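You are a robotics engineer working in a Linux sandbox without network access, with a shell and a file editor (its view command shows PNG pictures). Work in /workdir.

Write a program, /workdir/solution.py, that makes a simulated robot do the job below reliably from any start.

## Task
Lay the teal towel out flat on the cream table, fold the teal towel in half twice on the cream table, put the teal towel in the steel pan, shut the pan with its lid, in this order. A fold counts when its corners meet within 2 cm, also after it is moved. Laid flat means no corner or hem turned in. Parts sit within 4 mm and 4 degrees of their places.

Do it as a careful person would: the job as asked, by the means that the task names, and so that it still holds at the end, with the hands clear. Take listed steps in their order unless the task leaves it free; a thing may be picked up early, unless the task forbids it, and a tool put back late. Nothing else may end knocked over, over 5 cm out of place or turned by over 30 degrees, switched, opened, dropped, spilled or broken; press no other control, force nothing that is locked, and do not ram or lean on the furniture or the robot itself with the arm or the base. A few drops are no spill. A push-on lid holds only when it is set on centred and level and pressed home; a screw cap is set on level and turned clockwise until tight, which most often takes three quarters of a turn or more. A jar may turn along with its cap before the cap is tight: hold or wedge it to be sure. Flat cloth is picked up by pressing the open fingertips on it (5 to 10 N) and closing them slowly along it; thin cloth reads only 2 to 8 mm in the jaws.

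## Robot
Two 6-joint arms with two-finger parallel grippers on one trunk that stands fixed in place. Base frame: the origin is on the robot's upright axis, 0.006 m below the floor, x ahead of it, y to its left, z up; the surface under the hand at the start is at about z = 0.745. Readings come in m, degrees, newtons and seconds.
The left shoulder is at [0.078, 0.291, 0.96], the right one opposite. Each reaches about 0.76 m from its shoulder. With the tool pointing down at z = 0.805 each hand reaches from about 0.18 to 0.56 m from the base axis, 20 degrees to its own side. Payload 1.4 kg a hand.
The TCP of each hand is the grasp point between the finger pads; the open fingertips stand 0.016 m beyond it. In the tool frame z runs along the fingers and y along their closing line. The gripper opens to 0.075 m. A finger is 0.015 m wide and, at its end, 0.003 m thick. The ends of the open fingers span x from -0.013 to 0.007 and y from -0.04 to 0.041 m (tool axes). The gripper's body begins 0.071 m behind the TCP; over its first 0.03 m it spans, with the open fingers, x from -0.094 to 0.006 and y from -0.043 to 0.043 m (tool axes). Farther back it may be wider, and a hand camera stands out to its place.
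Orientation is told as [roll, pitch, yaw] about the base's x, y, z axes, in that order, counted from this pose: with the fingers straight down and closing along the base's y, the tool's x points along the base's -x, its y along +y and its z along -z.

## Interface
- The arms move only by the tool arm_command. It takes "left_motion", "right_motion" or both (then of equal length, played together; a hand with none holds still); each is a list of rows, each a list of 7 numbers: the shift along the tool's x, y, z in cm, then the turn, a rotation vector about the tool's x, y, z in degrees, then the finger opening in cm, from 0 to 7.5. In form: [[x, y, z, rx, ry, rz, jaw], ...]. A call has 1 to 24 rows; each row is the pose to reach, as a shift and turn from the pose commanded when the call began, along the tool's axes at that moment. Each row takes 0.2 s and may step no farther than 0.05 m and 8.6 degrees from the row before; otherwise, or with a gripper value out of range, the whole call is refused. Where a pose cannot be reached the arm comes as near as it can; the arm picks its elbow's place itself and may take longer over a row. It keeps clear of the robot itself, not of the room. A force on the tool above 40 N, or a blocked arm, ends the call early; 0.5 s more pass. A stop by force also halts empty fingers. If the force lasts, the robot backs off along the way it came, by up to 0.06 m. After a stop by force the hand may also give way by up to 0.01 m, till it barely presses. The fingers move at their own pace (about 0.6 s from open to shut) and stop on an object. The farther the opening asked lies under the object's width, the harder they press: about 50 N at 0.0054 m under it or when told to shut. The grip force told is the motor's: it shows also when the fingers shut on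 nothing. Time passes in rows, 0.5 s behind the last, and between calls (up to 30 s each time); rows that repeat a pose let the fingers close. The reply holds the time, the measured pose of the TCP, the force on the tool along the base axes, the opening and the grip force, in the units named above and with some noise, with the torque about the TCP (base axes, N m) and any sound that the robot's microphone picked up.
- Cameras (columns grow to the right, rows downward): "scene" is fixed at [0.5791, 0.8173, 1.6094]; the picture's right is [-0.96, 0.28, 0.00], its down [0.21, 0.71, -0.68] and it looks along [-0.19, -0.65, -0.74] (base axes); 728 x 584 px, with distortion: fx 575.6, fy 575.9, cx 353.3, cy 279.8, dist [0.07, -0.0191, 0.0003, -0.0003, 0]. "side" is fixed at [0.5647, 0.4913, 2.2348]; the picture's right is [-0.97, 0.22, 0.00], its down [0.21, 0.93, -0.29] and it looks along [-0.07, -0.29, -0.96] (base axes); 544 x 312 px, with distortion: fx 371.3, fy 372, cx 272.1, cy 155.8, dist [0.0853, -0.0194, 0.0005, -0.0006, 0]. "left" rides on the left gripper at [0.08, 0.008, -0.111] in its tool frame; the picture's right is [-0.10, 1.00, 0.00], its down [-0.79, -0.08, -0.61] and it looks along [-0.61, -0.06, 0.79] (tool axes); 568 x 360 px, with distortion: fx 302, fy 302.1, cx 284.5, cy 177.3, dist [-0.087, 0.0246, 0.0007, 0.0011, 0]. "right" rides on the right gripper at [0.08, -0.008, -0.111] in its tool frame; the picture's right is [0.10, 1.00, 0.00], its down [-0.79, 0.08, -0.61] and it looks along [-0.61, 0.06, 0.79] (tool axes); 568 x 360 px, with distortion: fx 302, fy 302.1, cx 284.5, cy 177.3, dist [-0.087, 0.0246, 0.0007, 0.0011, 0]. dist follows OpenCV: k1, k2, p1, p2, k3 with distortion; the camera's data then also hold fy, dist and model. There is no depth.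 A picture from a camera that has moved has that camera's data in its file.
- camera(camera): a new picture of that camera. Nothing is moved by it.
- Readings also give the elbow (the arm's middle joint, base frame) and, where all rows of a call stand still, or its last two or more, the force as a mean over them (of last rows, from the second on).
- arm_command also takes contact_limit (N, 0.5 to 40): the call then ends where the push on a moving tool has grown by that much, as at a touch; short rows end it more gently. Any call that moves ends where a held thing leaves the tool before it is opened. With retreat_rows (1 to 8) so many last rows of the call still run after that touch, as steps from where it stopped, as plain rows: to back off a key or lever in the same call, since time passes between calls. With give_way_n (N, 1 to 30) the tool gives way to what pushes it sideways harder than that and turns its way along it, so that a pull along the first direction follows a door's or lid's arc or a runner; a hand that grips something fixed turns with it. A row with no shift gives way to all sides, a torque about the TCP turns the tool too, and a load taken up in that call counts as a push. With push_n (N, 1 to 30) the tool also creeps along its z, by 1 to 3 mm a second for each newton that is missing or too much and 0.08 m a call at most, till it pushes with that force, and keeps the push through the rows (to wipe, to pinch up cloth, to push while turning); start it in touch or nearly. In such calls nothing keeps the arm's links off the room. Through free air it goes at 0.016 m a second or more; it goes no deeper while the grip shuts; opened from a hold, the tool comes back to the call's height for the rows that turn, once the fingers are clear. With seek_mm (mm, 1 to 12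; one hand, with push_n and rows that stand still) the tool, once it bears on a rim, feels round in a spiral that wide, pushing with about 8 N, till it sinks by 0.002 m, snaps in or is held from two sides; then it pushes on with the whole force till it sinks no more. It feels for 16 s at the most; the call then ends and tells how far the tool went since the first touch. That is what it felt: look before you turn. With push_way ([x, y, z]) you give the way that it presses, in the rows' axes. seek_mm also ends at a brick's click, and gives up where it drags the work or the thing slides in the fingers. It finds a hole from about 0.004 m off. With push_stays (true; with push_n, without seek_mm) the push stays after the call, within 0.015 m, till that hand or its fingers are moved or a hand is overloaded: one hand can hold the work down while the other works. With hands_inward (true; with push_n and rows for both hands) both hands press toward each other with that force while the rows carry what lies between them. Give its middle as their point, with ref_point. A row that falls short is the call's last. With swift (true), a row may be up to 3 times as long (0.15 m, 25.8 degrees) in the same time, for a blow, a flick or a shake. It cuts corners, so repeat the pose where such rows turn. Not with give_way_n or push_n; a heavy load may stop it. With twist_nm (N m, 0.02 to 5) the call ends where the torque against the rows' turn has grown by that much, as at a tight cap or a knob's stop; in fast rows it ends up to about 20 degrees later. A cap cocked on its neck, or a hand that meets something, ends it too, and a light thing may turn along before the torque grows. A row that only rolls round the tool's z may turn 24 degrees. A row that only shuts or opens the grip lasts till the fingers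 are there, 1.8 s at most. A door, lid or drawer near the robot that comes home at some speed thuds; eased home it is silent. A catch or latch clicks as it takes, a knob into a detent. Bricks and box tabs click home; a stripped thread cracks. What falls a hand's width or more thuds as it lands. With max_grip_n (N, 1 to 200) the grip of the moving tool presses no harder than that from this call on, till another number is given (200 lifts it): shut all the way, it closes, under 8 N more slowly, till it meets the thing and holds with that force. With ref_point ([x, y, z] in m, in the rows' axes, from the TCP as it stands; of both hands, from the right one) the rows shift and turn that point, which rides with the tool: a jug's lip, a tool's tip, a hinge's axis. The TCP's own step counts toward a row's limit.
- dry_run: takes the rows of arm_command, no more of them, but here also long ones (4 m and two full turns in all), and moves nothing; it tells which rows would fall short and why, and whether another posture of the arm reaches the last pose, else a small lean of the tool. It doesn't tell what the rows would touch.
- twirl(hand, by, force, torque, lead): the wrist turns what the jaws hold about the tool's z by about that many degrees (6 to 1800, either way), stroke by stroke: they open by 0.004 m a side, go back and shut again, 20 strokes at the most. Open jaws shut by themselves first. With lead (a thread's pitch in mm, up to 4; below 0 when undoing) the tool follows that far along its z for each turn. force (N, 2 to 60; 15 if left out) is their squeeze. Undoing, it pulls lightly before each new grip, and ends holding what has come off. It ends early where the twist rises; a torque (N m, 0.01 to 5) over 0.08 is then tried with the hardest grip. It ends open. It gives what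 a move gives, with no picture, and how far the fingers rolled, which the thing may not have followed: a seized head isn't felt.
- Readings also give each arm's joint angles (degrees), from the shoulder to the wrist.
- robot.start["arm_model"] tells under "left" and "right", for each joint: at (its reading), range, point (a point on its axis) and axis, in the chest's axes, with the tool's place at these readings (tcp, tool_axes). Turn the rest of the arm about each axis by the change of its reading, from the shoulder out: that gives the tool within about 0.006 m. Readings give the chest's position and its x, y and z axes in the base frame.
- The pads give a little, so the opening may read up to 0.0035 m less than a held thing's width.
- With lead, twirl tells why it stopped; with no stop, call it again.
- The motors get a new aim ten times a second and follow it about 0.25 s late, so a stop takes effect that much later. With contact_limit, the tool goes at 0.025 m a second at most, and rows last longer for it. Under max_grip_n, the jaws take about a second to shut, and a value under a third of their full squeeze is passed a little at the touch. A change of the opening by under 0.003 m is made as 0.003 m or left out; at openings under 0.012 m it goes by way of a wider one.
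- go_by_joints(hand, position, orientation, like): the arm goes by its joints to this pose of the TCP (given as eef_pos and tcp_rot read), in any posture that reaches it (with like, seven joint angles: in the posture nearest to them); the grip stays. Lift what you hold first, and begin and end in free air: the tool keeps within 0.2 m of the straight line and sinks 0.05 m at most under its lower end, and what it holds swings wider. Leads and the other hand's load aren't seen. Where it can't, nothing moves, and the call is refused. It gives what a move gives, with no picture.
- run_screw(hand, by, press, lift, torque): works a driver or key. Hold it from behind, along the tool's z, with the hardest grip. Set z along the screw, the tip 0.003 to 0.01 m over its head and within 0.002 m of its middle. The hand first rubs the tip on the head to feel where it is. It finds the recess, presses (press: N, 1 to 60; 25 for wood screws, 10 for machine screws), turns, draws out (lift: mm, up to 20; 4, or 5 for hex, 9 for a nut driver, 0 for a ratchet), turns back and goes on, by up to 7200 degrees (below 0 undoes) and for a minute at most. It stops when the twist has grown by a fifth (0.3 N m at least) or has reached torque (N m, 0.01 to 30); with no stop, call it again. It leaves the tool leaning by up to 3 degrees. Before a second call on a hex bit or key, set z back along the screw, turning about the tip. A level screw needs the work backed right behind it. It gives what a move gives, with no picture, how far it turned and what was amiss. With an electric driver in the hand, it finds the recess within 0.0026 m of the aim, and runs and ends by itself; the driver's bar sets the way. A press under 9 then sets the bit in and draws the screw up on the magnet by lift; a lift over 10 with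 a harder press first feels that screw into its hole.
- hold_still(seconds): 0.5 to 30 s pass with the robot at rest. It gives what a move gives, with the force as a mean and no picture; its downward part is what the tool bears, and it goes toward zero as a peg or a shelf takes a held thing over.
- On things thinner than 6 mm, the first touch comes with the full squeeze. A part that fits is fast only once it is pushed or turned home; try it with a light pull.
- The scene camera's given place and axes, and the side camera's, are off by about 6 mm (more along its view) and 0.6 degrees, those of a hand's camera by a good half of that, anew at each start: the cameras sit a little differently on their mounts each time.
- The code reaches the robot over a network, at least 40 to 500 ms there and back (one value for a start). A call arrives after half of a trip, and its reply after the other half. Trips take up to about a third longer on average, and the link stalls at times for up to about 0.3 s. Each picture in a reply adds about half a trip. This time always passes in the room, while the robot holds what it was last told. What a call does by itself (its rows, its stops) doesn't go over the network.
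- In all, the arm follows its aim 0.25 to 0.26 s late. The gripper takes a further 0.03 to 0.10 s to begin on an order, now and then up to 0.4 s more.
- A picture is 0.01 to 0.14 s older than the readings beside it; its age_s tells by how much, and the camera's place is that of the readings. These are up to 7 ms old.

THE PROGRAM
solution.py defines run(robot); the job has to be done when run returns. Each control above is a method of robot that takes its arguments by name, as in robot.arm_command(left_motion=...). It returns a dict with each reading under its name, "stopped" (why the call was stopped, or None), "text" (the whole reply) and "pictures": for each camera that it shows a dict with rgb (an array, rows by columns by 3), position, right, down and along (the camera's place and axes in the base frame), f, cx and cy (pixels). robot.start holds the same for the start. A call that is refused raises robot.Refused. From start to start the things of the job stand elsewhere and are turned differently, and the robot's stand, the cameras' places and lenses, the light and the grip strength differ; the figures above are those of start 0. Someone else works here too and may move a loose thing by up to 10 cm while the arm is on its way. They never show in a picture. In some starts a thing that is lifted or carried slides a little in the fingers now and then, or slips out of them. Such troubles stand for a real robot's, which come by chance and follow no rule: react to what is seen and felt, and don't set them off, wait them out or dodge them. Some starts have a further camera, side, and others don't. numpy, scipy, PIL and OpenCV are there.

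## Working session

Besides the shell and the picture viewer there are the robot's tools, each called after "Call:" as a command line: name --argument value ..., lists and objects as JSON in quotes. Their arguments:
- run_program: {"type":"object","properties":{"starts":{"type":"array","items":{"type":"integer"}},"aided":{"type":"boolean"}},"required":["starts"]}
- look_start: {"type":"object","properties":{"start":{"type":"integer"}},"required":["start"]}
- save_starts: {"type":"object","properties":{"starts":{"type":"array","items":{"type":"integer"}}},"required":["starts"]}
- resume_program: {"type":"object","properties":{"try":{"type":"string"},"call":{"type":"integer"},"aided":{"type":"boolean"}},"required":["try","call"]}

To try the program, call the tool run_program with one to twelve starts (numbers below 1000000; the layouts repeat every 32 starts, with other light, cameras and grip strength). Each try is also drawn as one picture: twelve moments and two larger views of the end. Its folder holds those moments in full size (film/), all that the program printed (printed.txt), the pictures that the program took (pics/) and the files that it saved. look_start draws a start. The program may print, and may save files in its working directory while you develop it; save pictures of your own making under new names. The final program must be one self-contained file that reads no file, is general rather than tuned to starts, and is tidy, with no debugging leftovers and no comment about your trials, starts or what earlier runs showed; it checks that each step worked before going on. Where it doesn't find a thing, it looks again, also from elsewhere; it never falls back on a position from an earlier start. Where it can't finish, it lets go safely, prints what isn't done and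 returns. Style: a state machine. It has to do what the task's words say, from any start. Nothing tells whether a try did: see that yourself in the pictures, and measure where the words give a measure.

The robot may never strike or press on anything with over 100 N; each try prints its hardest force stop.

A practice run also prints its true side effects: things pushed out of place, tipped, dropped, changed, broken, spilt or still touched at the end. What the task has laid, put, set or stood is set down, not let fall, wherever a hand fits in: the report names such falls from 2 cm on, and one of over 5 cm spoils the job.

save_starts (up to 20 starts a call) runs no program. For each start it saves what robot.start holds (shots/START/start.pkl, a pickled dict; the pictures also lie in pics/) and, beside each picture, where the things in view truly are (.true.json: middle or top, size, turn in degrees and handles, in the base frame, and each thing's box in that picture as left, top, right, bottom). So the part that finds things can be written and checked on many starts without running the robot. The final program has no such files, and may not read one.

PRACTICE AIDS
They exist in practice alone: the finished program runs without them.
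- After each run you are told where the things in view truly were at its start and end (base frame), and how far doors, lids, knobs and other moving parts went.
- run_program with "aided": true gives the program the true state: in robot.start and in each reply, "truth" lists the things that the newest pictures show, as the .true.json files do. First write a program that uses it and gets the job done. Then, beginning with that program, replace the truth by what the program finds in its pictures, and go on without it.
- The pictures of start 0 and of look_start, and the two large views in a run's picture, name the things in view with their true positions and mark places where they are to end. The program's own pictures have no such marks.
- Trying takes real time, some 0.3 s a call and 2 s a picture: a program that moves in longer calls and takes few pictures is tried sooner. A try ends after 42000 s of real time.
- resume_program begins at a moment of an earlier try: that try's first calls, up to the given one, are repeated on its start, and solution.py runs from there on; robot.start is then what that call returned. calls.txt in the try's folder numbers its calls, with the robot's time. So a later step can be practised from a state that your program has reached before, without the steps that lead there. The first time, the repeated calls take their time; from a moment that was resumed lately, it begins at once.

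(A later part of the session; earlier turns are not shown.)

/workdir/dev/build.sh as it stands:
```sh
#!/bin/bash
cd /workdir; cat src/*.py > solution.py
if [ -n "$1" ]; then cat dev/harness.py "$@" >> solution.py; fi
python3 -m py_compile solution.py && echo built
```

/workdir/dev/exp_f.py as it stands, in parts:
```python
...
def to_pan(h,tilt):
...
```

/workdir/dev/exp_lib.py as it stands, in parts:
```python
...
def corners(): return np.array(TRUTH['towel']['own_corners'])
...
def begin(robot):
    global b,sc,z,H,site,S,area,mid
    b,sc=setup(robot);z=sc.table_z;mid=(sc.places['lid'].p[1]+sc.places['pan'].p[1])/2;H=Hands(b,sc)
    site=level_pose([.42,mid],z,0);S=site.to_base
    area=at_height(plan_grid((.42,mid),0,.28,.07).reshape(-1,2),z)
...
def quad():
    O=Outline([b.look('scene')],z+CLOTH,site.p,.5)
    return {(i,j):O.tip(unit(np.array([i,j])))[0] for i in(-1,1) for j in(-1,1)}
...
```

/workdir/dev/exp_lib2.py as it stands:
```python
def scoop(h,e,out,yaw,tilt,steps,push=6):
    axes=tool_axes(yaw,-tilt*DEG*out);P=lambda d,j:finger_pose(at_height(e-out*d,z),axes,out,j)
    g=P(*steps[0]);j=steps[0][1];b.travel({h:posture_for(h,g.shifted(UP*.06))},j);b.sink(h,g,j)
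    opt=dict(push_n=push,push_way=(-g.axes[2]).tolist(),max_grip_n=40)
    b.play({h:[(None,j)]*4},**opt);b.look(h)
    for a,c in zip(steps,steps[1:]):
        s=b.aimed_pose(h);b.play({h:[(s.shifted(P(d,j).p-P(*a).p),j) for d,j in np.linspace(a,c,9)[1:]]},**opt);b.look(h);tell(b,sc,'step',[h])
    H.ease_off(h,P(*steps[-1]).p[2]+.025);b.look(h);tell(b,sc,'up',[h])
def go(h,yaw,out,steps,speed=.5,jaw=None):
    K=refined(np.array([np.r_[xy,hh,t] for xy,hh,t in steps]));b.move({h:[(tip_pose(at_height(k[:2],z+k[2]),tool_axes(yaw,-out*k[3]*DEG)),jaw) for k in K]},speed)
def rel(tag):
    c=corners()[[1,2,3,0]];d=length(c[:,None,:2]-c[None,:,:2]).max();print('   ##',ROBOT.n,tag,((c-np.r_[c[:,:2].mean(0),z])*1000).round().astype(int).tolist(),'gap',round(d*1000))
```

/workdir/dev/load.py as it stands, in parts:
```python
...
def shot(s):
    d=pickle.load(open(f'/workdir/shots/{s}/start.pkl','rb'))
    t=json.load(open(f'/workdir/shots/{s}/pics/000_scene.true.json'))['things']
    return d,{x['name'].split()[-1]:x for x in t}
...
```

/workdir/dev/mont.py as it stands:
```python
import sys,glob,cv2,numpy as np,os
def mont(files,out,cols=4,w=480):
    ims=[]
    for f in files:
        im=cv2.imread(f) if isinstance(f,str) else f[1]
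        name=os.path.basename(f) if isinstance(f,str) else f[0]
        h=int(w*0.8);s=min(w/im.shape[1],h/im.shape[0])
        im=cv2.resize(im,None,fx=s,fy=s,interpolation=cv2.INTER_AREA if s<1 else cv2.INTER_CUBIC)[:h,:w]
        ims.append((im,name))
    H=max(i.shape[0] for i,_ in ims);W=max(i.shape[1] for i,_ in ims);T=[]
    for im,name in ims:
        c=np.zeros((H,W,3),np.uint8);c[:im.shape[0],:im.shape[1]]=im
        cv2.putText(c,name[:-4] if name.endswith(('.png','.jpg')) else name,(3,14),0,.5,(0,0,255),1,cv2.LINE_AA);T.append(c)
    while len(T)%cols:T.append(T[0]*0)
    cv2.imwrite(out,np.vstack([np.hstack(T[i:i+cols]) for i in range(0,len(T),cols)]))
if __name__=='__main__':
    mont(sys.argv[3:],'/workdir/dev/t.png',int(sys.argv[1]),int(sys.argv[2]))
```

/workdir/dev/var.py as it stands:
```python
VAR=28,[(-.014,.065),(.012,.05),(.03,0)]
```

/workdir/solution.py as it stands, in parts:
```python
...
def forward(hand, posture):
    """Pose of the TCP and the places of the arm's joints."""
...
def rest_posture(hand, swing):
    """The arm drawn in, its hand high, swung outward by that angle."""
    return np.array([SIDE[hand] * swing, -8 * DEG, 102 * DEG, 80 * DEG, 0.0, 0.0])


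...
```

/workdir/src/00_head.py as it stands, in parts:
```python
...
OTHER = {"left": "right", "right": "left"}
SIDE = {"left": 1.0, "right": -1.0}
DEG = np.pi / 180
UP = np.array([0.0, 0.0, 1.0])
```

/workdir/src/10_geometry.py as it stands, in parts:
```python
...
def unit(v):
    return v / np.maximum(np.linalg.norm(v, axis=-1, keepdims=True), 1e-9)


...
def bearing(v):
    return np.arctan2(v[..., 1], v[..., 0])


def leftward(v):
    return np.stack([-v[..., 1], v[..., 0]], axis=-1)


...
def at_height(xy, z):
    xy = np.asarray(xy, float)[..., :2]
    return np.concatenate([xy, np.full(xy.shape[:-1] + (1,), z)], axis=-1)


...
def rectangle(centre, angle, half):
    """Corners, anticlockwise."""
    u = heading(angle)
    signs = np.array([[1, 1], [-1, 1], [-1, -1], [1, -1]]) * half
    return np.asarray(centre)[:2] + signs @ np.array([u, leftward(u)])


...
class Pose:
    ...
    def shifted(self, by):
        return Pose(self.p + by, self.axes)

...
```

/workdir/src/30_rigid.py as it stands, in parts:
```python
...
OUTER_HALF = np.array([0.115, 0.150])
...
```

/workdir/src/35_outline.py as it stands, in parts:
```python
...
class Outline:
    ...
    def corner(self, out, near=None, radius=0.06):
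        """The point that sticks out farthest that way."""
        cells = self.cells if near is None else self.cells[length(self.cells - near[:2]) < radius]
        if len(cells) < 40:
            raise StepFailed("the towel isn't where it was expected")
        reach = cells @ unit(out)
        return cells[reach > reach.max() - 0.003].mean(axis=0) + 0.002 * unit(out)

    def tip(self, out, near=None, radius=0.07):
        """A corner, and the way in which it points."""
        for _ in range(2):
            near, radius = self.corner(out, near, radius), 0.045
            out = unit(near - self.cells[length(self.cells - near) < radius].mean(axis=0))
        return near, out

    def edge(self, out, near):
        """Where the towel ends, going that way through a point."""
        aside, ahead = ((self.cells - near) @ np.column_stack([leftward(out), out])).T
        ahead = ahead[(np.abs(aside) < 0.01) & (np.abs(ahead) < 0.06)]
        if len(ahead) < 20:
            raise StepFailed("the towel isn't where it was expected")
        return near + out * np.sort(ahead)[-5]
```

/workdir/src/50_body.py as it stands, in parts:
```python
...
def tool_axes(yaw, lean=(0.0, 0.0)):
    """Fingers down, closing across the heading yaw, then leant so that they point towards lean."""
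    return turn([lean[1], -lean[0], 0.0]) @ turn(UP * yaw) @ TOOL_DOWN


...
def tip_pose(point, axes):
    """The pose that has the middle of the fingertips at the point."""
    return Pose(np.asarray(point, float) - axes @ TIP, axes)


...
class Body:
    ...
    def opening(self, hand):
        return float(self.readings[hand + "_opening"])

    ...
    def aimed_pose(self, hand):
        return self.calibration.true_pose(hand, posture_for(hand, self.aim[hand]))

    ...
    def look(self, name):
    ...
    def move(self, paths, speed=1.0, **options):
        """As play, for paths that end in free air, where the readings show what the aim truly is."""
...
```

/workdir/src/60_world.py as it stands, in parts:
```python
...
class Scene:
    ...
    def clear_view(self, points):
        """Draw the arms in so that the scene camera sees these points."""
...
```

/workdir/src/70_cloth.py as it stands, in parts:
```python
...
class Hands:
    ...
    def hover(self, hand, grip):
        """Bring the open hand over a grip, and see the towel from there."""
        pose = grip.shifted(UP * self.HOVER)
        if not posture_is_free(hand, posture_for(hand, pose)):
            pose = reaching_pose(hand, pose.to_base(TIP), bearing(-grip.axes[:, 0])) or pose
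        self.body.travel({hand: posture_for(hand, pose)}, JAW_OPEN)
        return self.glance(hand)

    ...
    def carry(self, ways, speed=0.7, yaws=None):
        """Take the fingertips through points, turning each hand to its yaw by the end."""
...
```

View /workdir/dev/t.png

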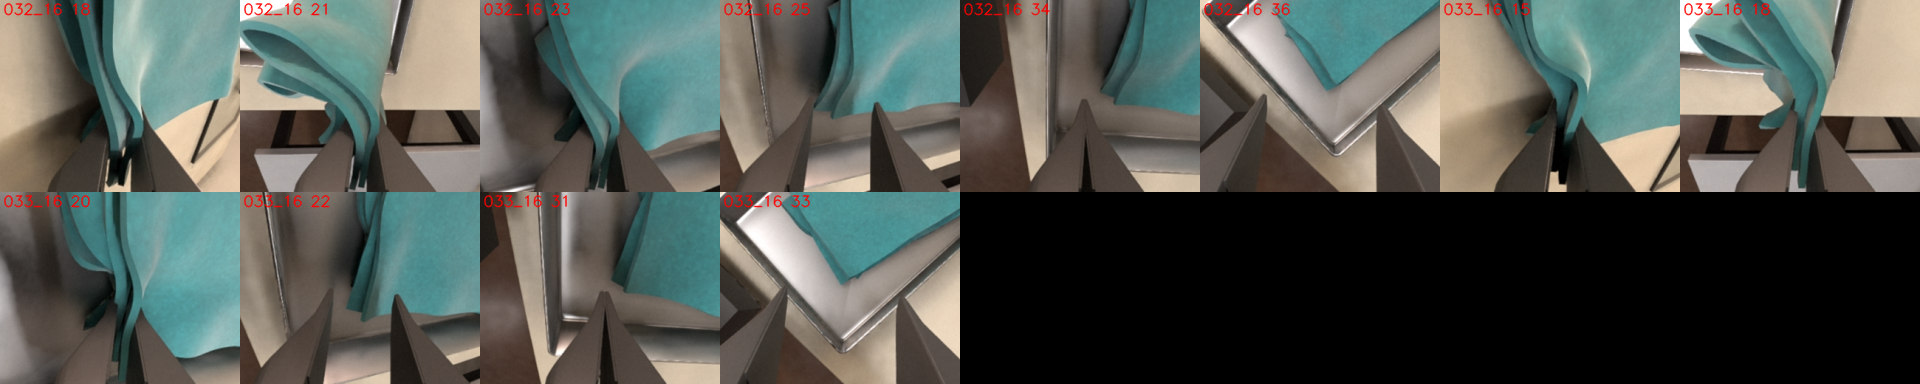

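```bash
cd /workdir; sed '/^@logged/,$d' dev/exp_f.py >> dev/exp_lib2.py; cat > dev/exp_d.py <<'E'
def fold2(Q,h='left',tilt=20):
    s=int(SIDE[h]);o=OTHER[h];out=unit(Q[1,s]-Q[1,-s]);v=s*leftward(out);yaw=bearing(-v);A=.05
    O=H.hover(h,tip_pose(at_height(Q[1,s]+v*A,z),tool_axes(yaw)));c=O.corner(out-v,Q[1,s]);e=O.edge(out,c+v*A);c0=corners()
    scoop(h,e,out,yaw,*VAR)
    G=lambda steps,speed=.5:go(h,yaw,out,steps,speed)
    a=b.tip(h)[:2];top=(a+out*.12,.21,0)
    G([(a,.025,28),(a+out*.04,.02,28)]);b.look('scene');rel('pulled');depth=(e+(corners()-c0)[1,:2]-b.tip(h)[:2])@out;print('depth',depth,b.tip(h)[2]-z)
    G([(a+out*.04,.02,28),(a+out*.06,.11,15),top]);b.look('scene');b.look(h);print(b.opening(h),corners()[[0,3]]-b.tip(h))
    k=np.argsort(corners()[:,2])[:2];f=corners()[k,:2].mean(0)+v*A+out*depth
    G([top,(f+out*.12,.14,-.4*tilt),(f+out*.04,.07,-.8*tilt),(f+out*.005,.035,-tilt),(f,.02,-tilt)],.4);b.look(h)
    p=b.aimed_pose(h).shifted(at_height(-out*.02,0));b.move({h:[(p,.045),(None,.045)]},.25)
    G([(f-out*.02,.02,-tilt),(f-out*.05,.024,-8)],.25);H.carry({h:[b.tip(h)+UP*.08]});b.look(h)
    sc.clear_view(area);Q=quad();rel('laid')
    return Q
@logged
def run(robot):
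    global tell
    tell=lambda b,sc,tag,hs=():rel(tag+str([b.opening(h) for h in hs])) if tag!='step' else 0
    begin(robot);fold2(quad());h='right';scoop(h,corners()[1,:2]-[.046,0],np.array([0,-1.]),0,*VAR);to_pan(h,28)
E
sed -i 's/^    for o,v,yaw,half in .*/    for o,v,yaw,half in ():/' dev/exp_lib2.py
echo "VAR=28,[(-.012,.075),(.032,0)]" > dev/var.py; dev/build.sh dev/state.py dev/exp_lib.py dev/exp_lib2.py dev/var.py dev/exp_d.py
```

```text
built
```

Call:
resume_program --try "022_start16" --call 210 --aided true

```text
start 16: the program ran to its end; ended at 389 s after 49 calls; force stops 0; side effects: none; picture: runs/034_start16/film.png
truly, at the start (base frame, m): teal towel middle [0.424, -0.037, 0.768], its own corners [[0.522, -0.009, 0.749], [0.395, -0.115, 0.747], [0.477, -0.102, 0.764], [0.356, 0.097, 0.748]], 25% lying open; cream table top [0.504, -0.022, 0.745], turned -89.0 degrees; steel pan top [0.384, -0.343, 0.749], turned 87.0 degrees; steel pan middle [0.384, -0.343, 0.775], turned 87.0 degrees; clear pan lid middle [0.496, 0.428, 0.765], turned -89.0 degrees
truly, at the end (base frame, m): teal towel middle [0.374, -0.434, 0.763], its own corners [[0.268, -0.492, 0.765], [0.265, -0.476, 0.751], [0.279, -0.494, 0.754], [0.27, -0.494, 0.758]], 25% lying open; cream table top [0.504, -0.022, 0.745], turned -89.0 degrees; steel pan top [0.343, -0.43, 0.749], turned 88.0 degrees; steel pan middle [0.343, -0.43, 0.775], turned 88.0 degrees; clear pan lid middle [0.496, 0.428, 0.765], turned -89.0 degrees
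```

```bash
cd /workdir && cat runs/034*/log.txt | grep -v "^ *[~^]" | cut -c1-200; cat > dev/t6.py <<'E'
exec(open('/workdir/dev/load.py').read())
def canvas(T):
    im=np.full((210,330,3),40,np.uint8)
    P=lambda p:np.stack([165-200*np.asarray(p)[...,1],195-200*np.asarray(p)[...,0]],-1).astype(np.int32)
    t=T['table'];cv2.fillConvexPoly(im,P(rectangle(t['top'],t['yaw']*DEG,(.64,.35))),(200,190,150))
    for n,c in (('pan',(90,90,255)),('lid',(200,60,60))):cv2.polylines(im,[P(rectangle(T[n]['centre'],T[n]['yaw']*DEG,OUTER_HALF))],True,c,2)
    cv2.polylines(im,[P(rectangle((.04,0),0,(.12,.452)))],True,(0,0,0),1);cv2.polylines(im,[P(rectangle((.43,0),0,(.15,.225)))],True,(0,140,140),1)
    cv2.circle(im,P(T['towel']['centre']).tolist(),18,(0,140,140),-1)
    return im,P
if __name__=='__main__':mont([(str(s),canvas(shot(s)[1])[0]) for s in range(32)],'/workdir/dev/t.png',7,270)
E
python3 dev/t6.py
```

```text
   ## 15 up[0.0055] [[-5, -206, 2], [1, -209, 8], [4, 208, 45], [-1, 207, 33]] gap 416
   ## 17 pulled [[2, -209, 2], [8, -211, 8], [-2, 210, 43], [-7, 209, 30]] gap 421
depth 0.031455662136579854 0.022780251744078606
0.0054 [[ 0.034  0.003  0.008]
 [ 0.039 -0.001  0.021]]
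   ## 28 laid [[-2, 1, 2], [4, -2, 8], [1, -6, 13], [-3, 6, 21]] gap 13
   ## 39 up[0.0098] [[-9, -4, 5], [3, -5, 14], [4, 1, 25], [3, 7, 50]] gap 16
   ## 42 hang[0.008] [[-13, 9, 272], [-5, -5, 279], [7, -3, 289], [11, -1, 305]] gap 26
   ## 44 down[0.0079] [[-7, 13, 15], [0, -7, 14], [0, -3, 29], [7, -4, 50]] gap 22
   ## 46 laid[] [[-6, 13, 6], [9, -5, 9], [-1, -5, 13], [-3, -3, 20]] gap 23
real 169 cpu 1
```

View /workdir/dev/t.png

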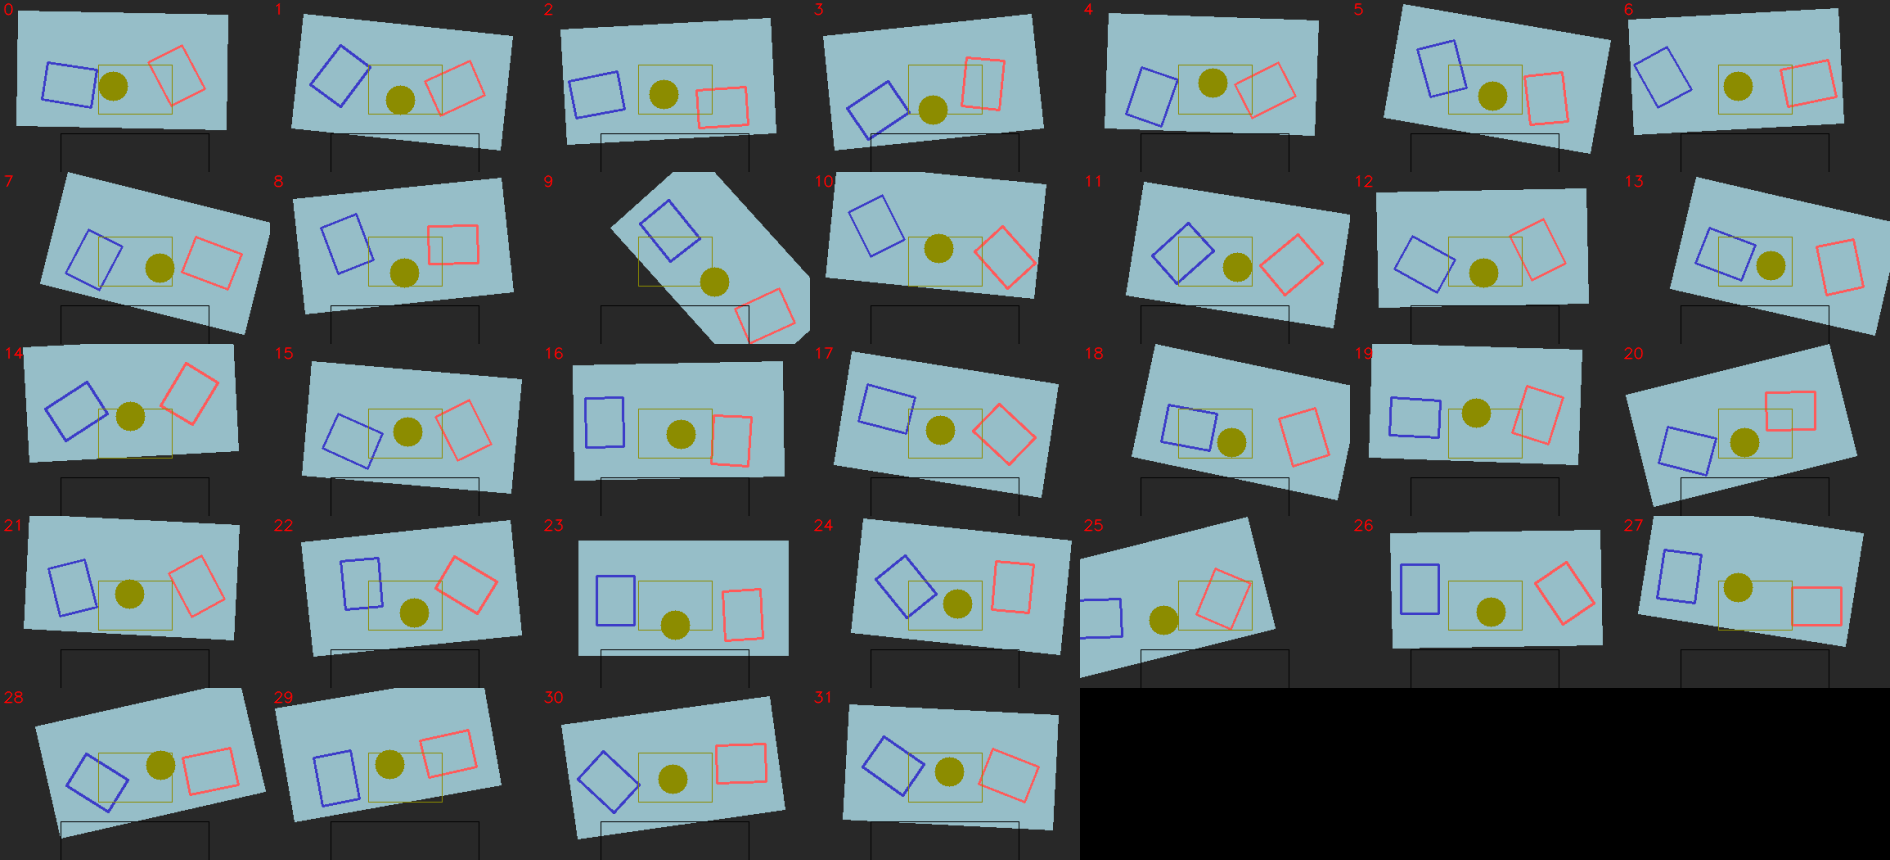

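```bash
cd /workdir; awk '/^@logged/{p=1} p' runs/010_start16/solution.py | cut -c1-330; cut -c1-200 runs/010_start16/log.txt | grep -v span; python3 - <<'E'
exec(open('/workdir/dev/load.py').read())
d,T=shot(9);print(T['lid'],T['pan'],T['table'])
print(forward('left',rest_posture('left',0))[0].p)
E
```

```text
@logged
def run(robot):
    b,sc=setup(robot);z=sc.table_z;mid=(sc.places['lid'].p[1]+sc.places['pan'].p[1])/2;H=Hands(b,sc)
    site=level_pose([.42,mid],z,0);S=site.to_base
    area=at_height(plan_grid((.42,mid),0,.28,.07).reshape(-1,2),z)
    def both(*steps): return {h:S([[x,SIDE[h]*span/2,zz] for x,zz,span in steps]) for h in HANDS}
    O=Outline([b.look('scene')],z+CLOTH,site.p,.5)
    for h in HANDS:
        H.pinch_tip(h,*O.tip(unit(np.array([-1,SIDE[h]]))),.034);tell(b,sc,'pinched',[h])
    H.carry(both((0,.2,.37),(.18,.34,.37)));span=stretch(b,sc,H,.47);b.look('scene');tell(b,sc,'edge',HANDS)
    H.carry(both((.2,.29,span),(.1,.21,span),(-.03,.09,span),(-.12,.02,span)));b.look('scene');tell(b,sc,'down',HANDS)
    H.let_go(HANDS,{h:np.array([0,SIDE[h]*.01,.1]) for h in HANDS});[b.look(h) for h in HANDS]
    sc.clear_view(area);b.look('scene');tell(b,sc,'laid')
   STOP 9 stopped in row 7 (left hand): the held thing left the tool; the commanded pose is now the measured one
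11 230.4 pinched l [334 232  53] F[0.8, 0.8, -1.8] o3.1 g50.4 [[313, 259, 46], [350, -174, 8], [563, -174, 29], [525, 267, 16]] 0.79
21 242.0 pinched r [ 373 -146   48] F[-1.2, -0.2, -1.4] o3.6 g42.8 [[313, 256, 45], [362, -164, 3], [576, -170, 37], [524, 267, 16]] 0.74
27 248.6 edge l [586 241 353] F[3.8, -3.7, 2.3] o3.1 g50.0 r [ 586 -155  345] F[2.4, 4.0, 0.8] o3.5 g41.9 [[575, 263, 332], [584, -170, 310], [630, -190, 128], [616, 251, 93]] 0.15
29 253.5 down l [312 237  36] F[2.2, -1.2, -0.4] o2.9 g49.8 r [ 311 -146   36] F[1.6, 1.9, 0.7] o3.5 g41.9 [[297, 265, 31], [297, -170, 3], [559, -197, 3], [578, 251, 3]] 0.91
35 260.9 laid [[284, 258, 4], [272, -174, 8], [561, -196, 3], [578, 251, 3]] 0.98
real 104 cpu 1
{'name': 'clear pan lid', 'centre': [0.614, 0.031, 0.752], 'size': [0.23, 0.3, 0.04], 'yaw': 129.0, 'tilt': 0, 'foot_top_z': [0.732, 0.772], 'box': [211, 376, 347, 530]} {'name': 'steel pan', 'centre': [0.095, -0.549, 0.762], 'size': [0.226, 0.296, 0.06], 'yaw': -156.0, 'tilt': 0, 'foot_top_z': [0.732, 0.792], 'box': [208, 117, 310, 210]} {'name': 'cream table', 'top': [0.392, -0.294, 0.732], 'size': [1.28, 0.7], 'yaw': -138.0}
[0.273 0.3   1.021]
```

```bash
cd /workdir && ls && wc -l src/*.py dev/*.py && cat src/00_head.py src/10_geometry.py src/20_camera.py
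```

```text
__pycache__
dev
pics
runs
shots
solution.py
src
start0
    21 src/00_head.py
   182 src/10_geometry.py
   102 src/20_camera.py
   183 src/30_rigid.py
    48 src/35_outline.py
    90 src/40_calibration.py
   206 src/50_body.py
   122 src/60_world.py
   157 src/70_cloth.py
    42 dev/base0.py
    47 dev/err1.py
    18 dev/err2.py
    29 dev/exp_a.py
    38 dev/exp_b.py
    27 dev/exp_c.py
     5 dev/exp_cal.py
    19 dev/exp_d.py
    18 dev/exp_e.py
    19 dev/exp_f.py
    97 dev/exp_lib.py
    25 dev/exp_lib2.py
    33 dev/harness.py
    15 dev/ik0.py
    28 dev/kin.py
    35 dev/load.py
    17 dev/mont.py
    13 dev/overview.py
    19 dev/show.py
     1 dev/state.py
    19 dev/t1.py
    16 dev/t2.py
     9 dev/t3.py
     6 dev/t4.py
     5 dev/t5.py
    10 dev/t6.py
     1 dev/var.py
  1722 total
"""Spread a towel, fold it twice, lay it in a pan and shut the pan with its lid.

The job is a state machine (class Job, at the end). Every state looks before it acts, and the
state after it checks the result. Lengths are in metres, in the base frame; angles are in
radians unless a name or a comment says degrees.
"""
import itertools
from dataclasses import dataclass, replace
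from functools import cached_property

import cv2
import numpy as np
from scipy import ndimage
from scipy.optimize import least_squares
from scipy.spatial.transform import Rotation

HANDS = ("left", "right")
OTHER = {"left": "right", "right": "left"}
SIDE = {"left": 1.0, "right": -1.0}
DEG = np.pi / 180
UP = np.array([0.0, 0.0, 1.0])


# ---------------------------------------------------------------- geometry

def unit(v):
    return v / np.maximum(np.linalg.norm(v, axis=-1, keepdims=True), 1e-9)


def length(v):
    return np.linalg.norm(v, axis=-1)


def heading(angle):
    return np.array([np.cos(angle), np.sin(angle)])


def bearing(v):
    return np.arctan2(v[..., 1], v[..., 0])


def leftward(v):
    return np.stack([-v[..., 1], v[..., 0]], axis=-1)


def wrap(angle, period=2 * np.pi):
    return (angle + period / 2) % period - period / 2


def at_height(xy, z):
    xy = np.asarray(xy, float)[..., :2]
    return np.concatenate([xy, np.full(xy.shape[:-1] + (1,), z)], axis=-1)


def turn(vector):
    """Matrix of a rotation vector."""
    return cv2.Rodrigues(np.asarray(vector, float))[0]


def turn_vector(matrix):
    return Rotation.from_matrix(matrix).as_rotvec()


def rectangle(centre, angle, half):
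    """Corners, anticlockwise."""
    u = heading(angle)
    signs = np.array([[1, 1], [-1, 1], [-1, -1], [1, -1]]) * half
    return np.asarray(centre)[:2] + signs @ np.array([u, leftward(u)])


def segment_distance(points, a, b):
    share = np.sum((points - a) * (b - a), -1) / np.maximum(np.sum((b - a) ** 2, -1), 1e-12)
    return length(points - a - np.clip(share, 0, 1)[..., None] * (b - a))


@dataclass
class Pose:
    """A place and, as columns, three axes."""
    p: np.ndarray
    axes: np.ndarray

    def to_base(self, points):
        return np.asarray(points) @ self.axes.T + self.p

    def from_base(self, points):
        return (np.asarray(points) - self.p) @ self.axes

    def __matmul__(self, other):
        return Pose(self.to_base(other.p), self.axes @ other.axes)

    def inverse(self):
        return Pose(-self.p @ self.axes, self.axes.T)

    def shifted(self, by):
        return Pose(self.p + by, self.axes)

    def nudged(self, error):
        """Shifted by error[:3] and turned by error[3:], in its own axes."""
        return self @ Pose(error[:3], turn(error[3:]))

    def towards(self, other, share):
        return Pose(self.p + share * (other.p - self.p),
                    self.axes @ turn(share * turn_vector(self.axes.T @ other.axes)))

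    @property
    def yaw(self):
        return bearing(self.axes[:, 0])


def level_pose(xy, z, yaw):
    return Pose(at_height(xy, z), turn(UP * yaw))


# ---------------------------------------------------------------- the robot's build

SHOULDER = {hand: np.array([0.06, 0.30 * SIDE[hand], 0.96]) for hand in HANDS}
SHOULDER_LINK, UPPER_ARM, WRIST_LINK = 0.02, 0.264, 0.074
FOREARM, FOREARM_BEND = np.hypot(0.245, 0.06), np.arctan2(0.06, 0.245)
WRIST_TO_TCP = np.array([0.044, 0.0, 0.1664])
FINGERTIP = 0.016
TIP = np.array([-0.003, 0.0, FINGERTIP])
JAW_OPEN = 0.075
TOOL_DOWN = np.diag([-1.0, 1.0, -1.0])
# A posture: swing of the arm, shoulder, elbow, wrist pitch, wrist sway, roll.
POSTURE_LOW = np.array([-140, -60, 33, -88, -80, -118]) * DEG
POSTURE_HIGH = np.array([140, 110, 168, 88, 80, 118]) * DEG
# Balls (x, y, z, radius) that fill the hand, in the tool's axes.
HAND_BALLS = np.array([
    [-0.006, 0, -0.005, 0.016], [-0.018, 0, -0.035, 0.028], [-0.025, 0, -0.075, 0.036],
    [-0.063, 0, -0.080, 0.036], [-0.044, 0.045, -0.078, 0.028], [-0.044, -0.045, -0.078, 0.028],
    [-0.044, 0, -0.120, 0.036], [-0.044, 0, -0.166, 0.042], [0.005, 0, -0.125, 0.016],
    [0.040, 0, -0.120, 0.016], [0.082, 0, -0.115, 0.026]])
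FINGER = np.array([[0.009, -0.003, 0.018], [0.009, 0.006, 0.018], [-0.015, -0.003, 0.018], [-0.075, -0.003, -0.06],
                   [-0.004, -0.003, -0.072], [-0.004, 0.029, -0.072], [-0.004, 0.033, -0.055], [-0.075, 0.033, -0.06]])
PALM = np.array([[-0.094, -0.062, -0.101], [0.0, 0.062, -0.063]])
DECK = np.array([[-0.08, -0.452, 0.80], [0.162, 0.452, 0.88]])
MAST = np.array([[-0.03, -0.03, 0.88], [0.03, 0.03, 1.45]])


def forward(hand, posture):
    """Pose of the TCP and the places of the arm's joints."""
    swing, shoulder, elbow, wrist, sway, roll = posture
    out = np.array([np.cos(swing), np.sin(swing), 0.0])
    side = np.array([-out[1], out[0], 0.0])

    def dipped(angle):
        return np.cos(angle) * out - np.sin(angle) * UP

    fore = shoulder + elbow - np.pi / 2
    link, x = dipped(fore + wrist), dipped(fore + wrist + np.pi / 2)
    joints = np.cumsum([SHOULDER[hand] + SHOULDER_LINK * out, UPPER_ARM * dipped(shoulder - np.pi / 2),
                        FOREARM * dipped(fore - FOREARM_BEND), WRIST_LINK * link, -0.07 * x], axis=0)
    z = np.cos(sway) * link + np.sin(sway) * side
    y = np.cos(sway) * side - np.sin(sway) * link
    axes = np.array([np.cos(roll) * x + np.sin(roll) * y, np.cos(roll) * y - np.sin(roll) * x, z]).T
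    return Pose(joints[3] + axes @ WRIST_TO_TCP, axes), joints


def posture_for(hand, pose):
    """The elbow-up posture for a pose; beyond reach, the stretched one."""
    x, z = pose.axes[:, 0], pose.axes[:, 2]
    wrist = pose.p - pose.axes @ WRIST_TO_TCP - SHOULDER[hand]
    swing = np.arctan2(wrist[1], wrist[0])
    out = np.array([np.cos(swing), np.sin(swing), 0.0])
    side = np.array([-out[1], out[0], 0.0])
    pitch, sway = np.arctan2(-z[2], z @ out), np.arcsin(np.clip(z @ side, -1, 1))
    ahead = wrist @ out - SHOULDER_LINK - WRIST_LINK * np.cos(pitch)
    above = wrist[2] + WRIST_LINK * np.sin(pitch)
    span = np.hypot(ahead, above)
    rise = np.arctan2(above, ahead) + np.arccos(
        min(1.0, (UPPER_ARM ** 2 + span ** 2 - FOREARM ** 2) / (2 * UPPER_ARM * span)))
    fore = FOREARM_BEND - np.arctan2(above - UPPER_ARM * np.sin(rise), ahead - UPPER_ARM * np.cos(rise))
    link = np.cos(pitch) * out - np.sin(pitch) * UP
    roll = np.arctan2(x @ (np.cos(sway) * side - np.sin(sway) * link),
                      x @ (-np.sin(pitch) * out - np.cos(pitch) * UP))
    return np.array([swing, np.pi / 2 - rise, fore + rise, pitch - fore, sway, roll])


def slack(posture):
    """Angle left to the nearest end of a joint."""
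    return min(np.min(posture - POSTURE_LOW), np.min(POSTURE_HIGH - posture))


def arm_balls(hand, posture):
    """Balls (x, y, z, radius) that fill the arm; those of the hand come first."""
    pose, joints = forward(hand, posture)
    share = np.linspace(0, 1, 6)[:, None]
    centres = np.vstack([pose.to_base(HAND_BALLS[:, :3]), joints[0] + share * (joints[1] - joints[0]),
                         joints[1] + 0.055 * UP * (1 - share) + share * (joints[2] - joints[1]), joints[4]])
    return np.column_stack([centres, np.r_[HAND_BALLS[:, 3], np.full(13, 0.046)]])


def ball_gap(first, second):
    return np.min(length(first[:, None, :3] - second[None, :, :3]) - first[:, None, 3] - second[None, :, 3])


def box_gap(centres, radii, box):
    return np.min(length(centres - np.clip(centres, *box)) - radii)


def box_corners(box, count=2):
    """The corners of a box, or a finer grid in it."""
    return np.array(list(itertools.product(*np.linspace(*box, count).T)))


# ---------------------------------------------------------------- pictures

class Picture:
    """A picture with its lens and the pose of its camera (axes: right, down, along)."""

    def __init__(self, name, data):
        self.name = name
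        self.rgb = np.asarray(data["rgb"], np.uint8)
        self.focal = np.array([data["f"], data.get("fy", data["f"])], float)
        self.middle = np.array([data["cx"], data["cy"]], float)
        self.dist = np.asarray(data.get("dist", np.zeros(5)), float)
        axes = np.column_stack([data["right"], data["down"], data["along"]])
        self.told = Pose(np.asarray(data["position"], float), turn(turn_vector(axes)))
        self.camera = self.told
        self.posture = None
        self.hidden = np.zeros(self.rgb.shape[:2], np.uint8)

    def project(self, points, camera=None):
        local = (camera or self.camera).from_base(points)
        x, y = np.moveaxis(local[..., :2] / np.maximum(local[..., 2:], 1e-3), -1, 0)
        k1, k2, p1, p2, k3 = self.dist
        r2 = np.minimum(x * x + y * y, 1.8)
        xy = np.clip(x * y, -1, 1)
        gain = 1 + r2 * (k1 + r2 * (k2 + r2 * k3))
        bent = np.stack([x * gain + 2 * p1 * xy + p2 * (r2 + 2 * np.minimum(x * x, 1.8)),
                         y * gain + 2 * p2 * xy + p1 * (r2 + 2 * np.minimum(y * y, 1.8))], axis=-1)
        return np.clip(bent * self.focal + self.middle, -2e4, 2e4)

    def rays(self, pixels):
        bent = (np.asarray(pixels, float).reshape(-1, 1, 2) - self.middle) / self.focal
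        straight = cv2.undistortPoints(bent, np.eye(3), self.dist)[:, 0]
        return unit(at_height(straight, 1.0) @ self.camera.axes.T)

    def on_level(self, pixels, z):
        rays = self.rays(pixels)
        return self.camera.p + rays * (z - self.camera.p[2]) / np.minimum(rays[:, 2:], -1e-3)

    def hide_balls(self, balls):
        for ball, pixel, local in zip(balls, self.project(balls[:, :3]), self.camera.from_base(balls[:, :3])):
            if local[2] > 0.45 * length(local):
                radius = self.focal[0] * ball[3] * length(local) / local[2] ** 2
                cv2.circle(self.hidden, pixel.round().astype(int).tolist(), int(radius), 1, -1)

    def hide_hull(self, points):
        local = self.camera.from_base(points)
        ahead = points[local[:, 2] > 0.4 * length(local)]
        if len(ahead) > 2:
            cv2.fillConvexPoly(self.hidden, cv2.convexHull(self.project(ahead).round().astype(np.int32)), 1)

    def hide_fingers(self, tool, jaw):
        """Mask the fingers and the body of a hand."""
        for side in (1, -1):
            self.hide_hull(tool.to_base((FINGER + [0, jaw / 2, 0]) * [1, side, 1]))
        self.hide_hull(tool.to_base(box_corners(PALM)))

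    @cached_property
    def smooth(self):
        return cv2.GaussianBlur(self.rgb.astype(np.float32), (0, 0), 0.7)

    @cached_property
    def tealness(self):
        """How much more green and blue than red each pixel is, beyond the bright table's share."""
        red, green, blue = np.moveaxis(self.smooth + 6, 2, 0)
        ratio = np.log((green + blue) / 2 / red)
        bright = red >= 0.75 * np.percentile(red[::4, ::4], 96)
        return ratio - np.percentile(ratio[bright], 30)

    @cached_property
    def towel(self):
        """Mask of the teal pixels."""
        _, green, blue = np.moveaxis(self.smooth + 6, 2, 0)
        sure = ((self.tealness > 0.5) & (np.abs(np.log(green / blue)) < 0.32)).astype(np.uint8)
        sure = cv2.morphologyEx(sure, cv2.MORPH_OPEN, disc(1))
        grown = ndimage.binary_dilation(sure, iterations=5, mask=self.tealness > 0.29).astype(np.uint8)
        return cv2.morphologyEx(grown, cv2.MORPH_CLOSE, disc(2))

    @cached_property
    def grey(self):
        return np.log(self.smooth.mean(axis=2) + 8)

    @cached_property
    def clear_grey(self):
        """Log brightness; not a number on the robot and on the towel."""
        return np.where(cv2.dilate(self.hidden | self.towel, disc(3)) > 0, np.float32(np.nan), self.grey)

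    @cached_property
    def dark_lines(self):
        lines = cv2.morphologyEx(self.grey, cv2.MORPH_BLACKHAT, disc(9 if self.name in HANDS else 4))
        return np.where(np.isnan(self.clear_grey), np.float32(np.nan), lines)


def disc(radius):
    return cv2.getStructuringElement(cv2.MORPH_ELLIPSE, (2 * radius + 1,) * 2)


def sample(image, pixels, outside=0.0):
    pixels = np.asarray(pixels, np.float32)
    values = cv2.remap(np.asarray(image, np.float32), pixels.reshape(-1, pixels.shape[-2], 2), None,
                       cv2.INTER_LINEAR, borderValue=(outside,) * 3)
    return values.reshape(pixels.shape[:-1] + image.shape[2:])
```

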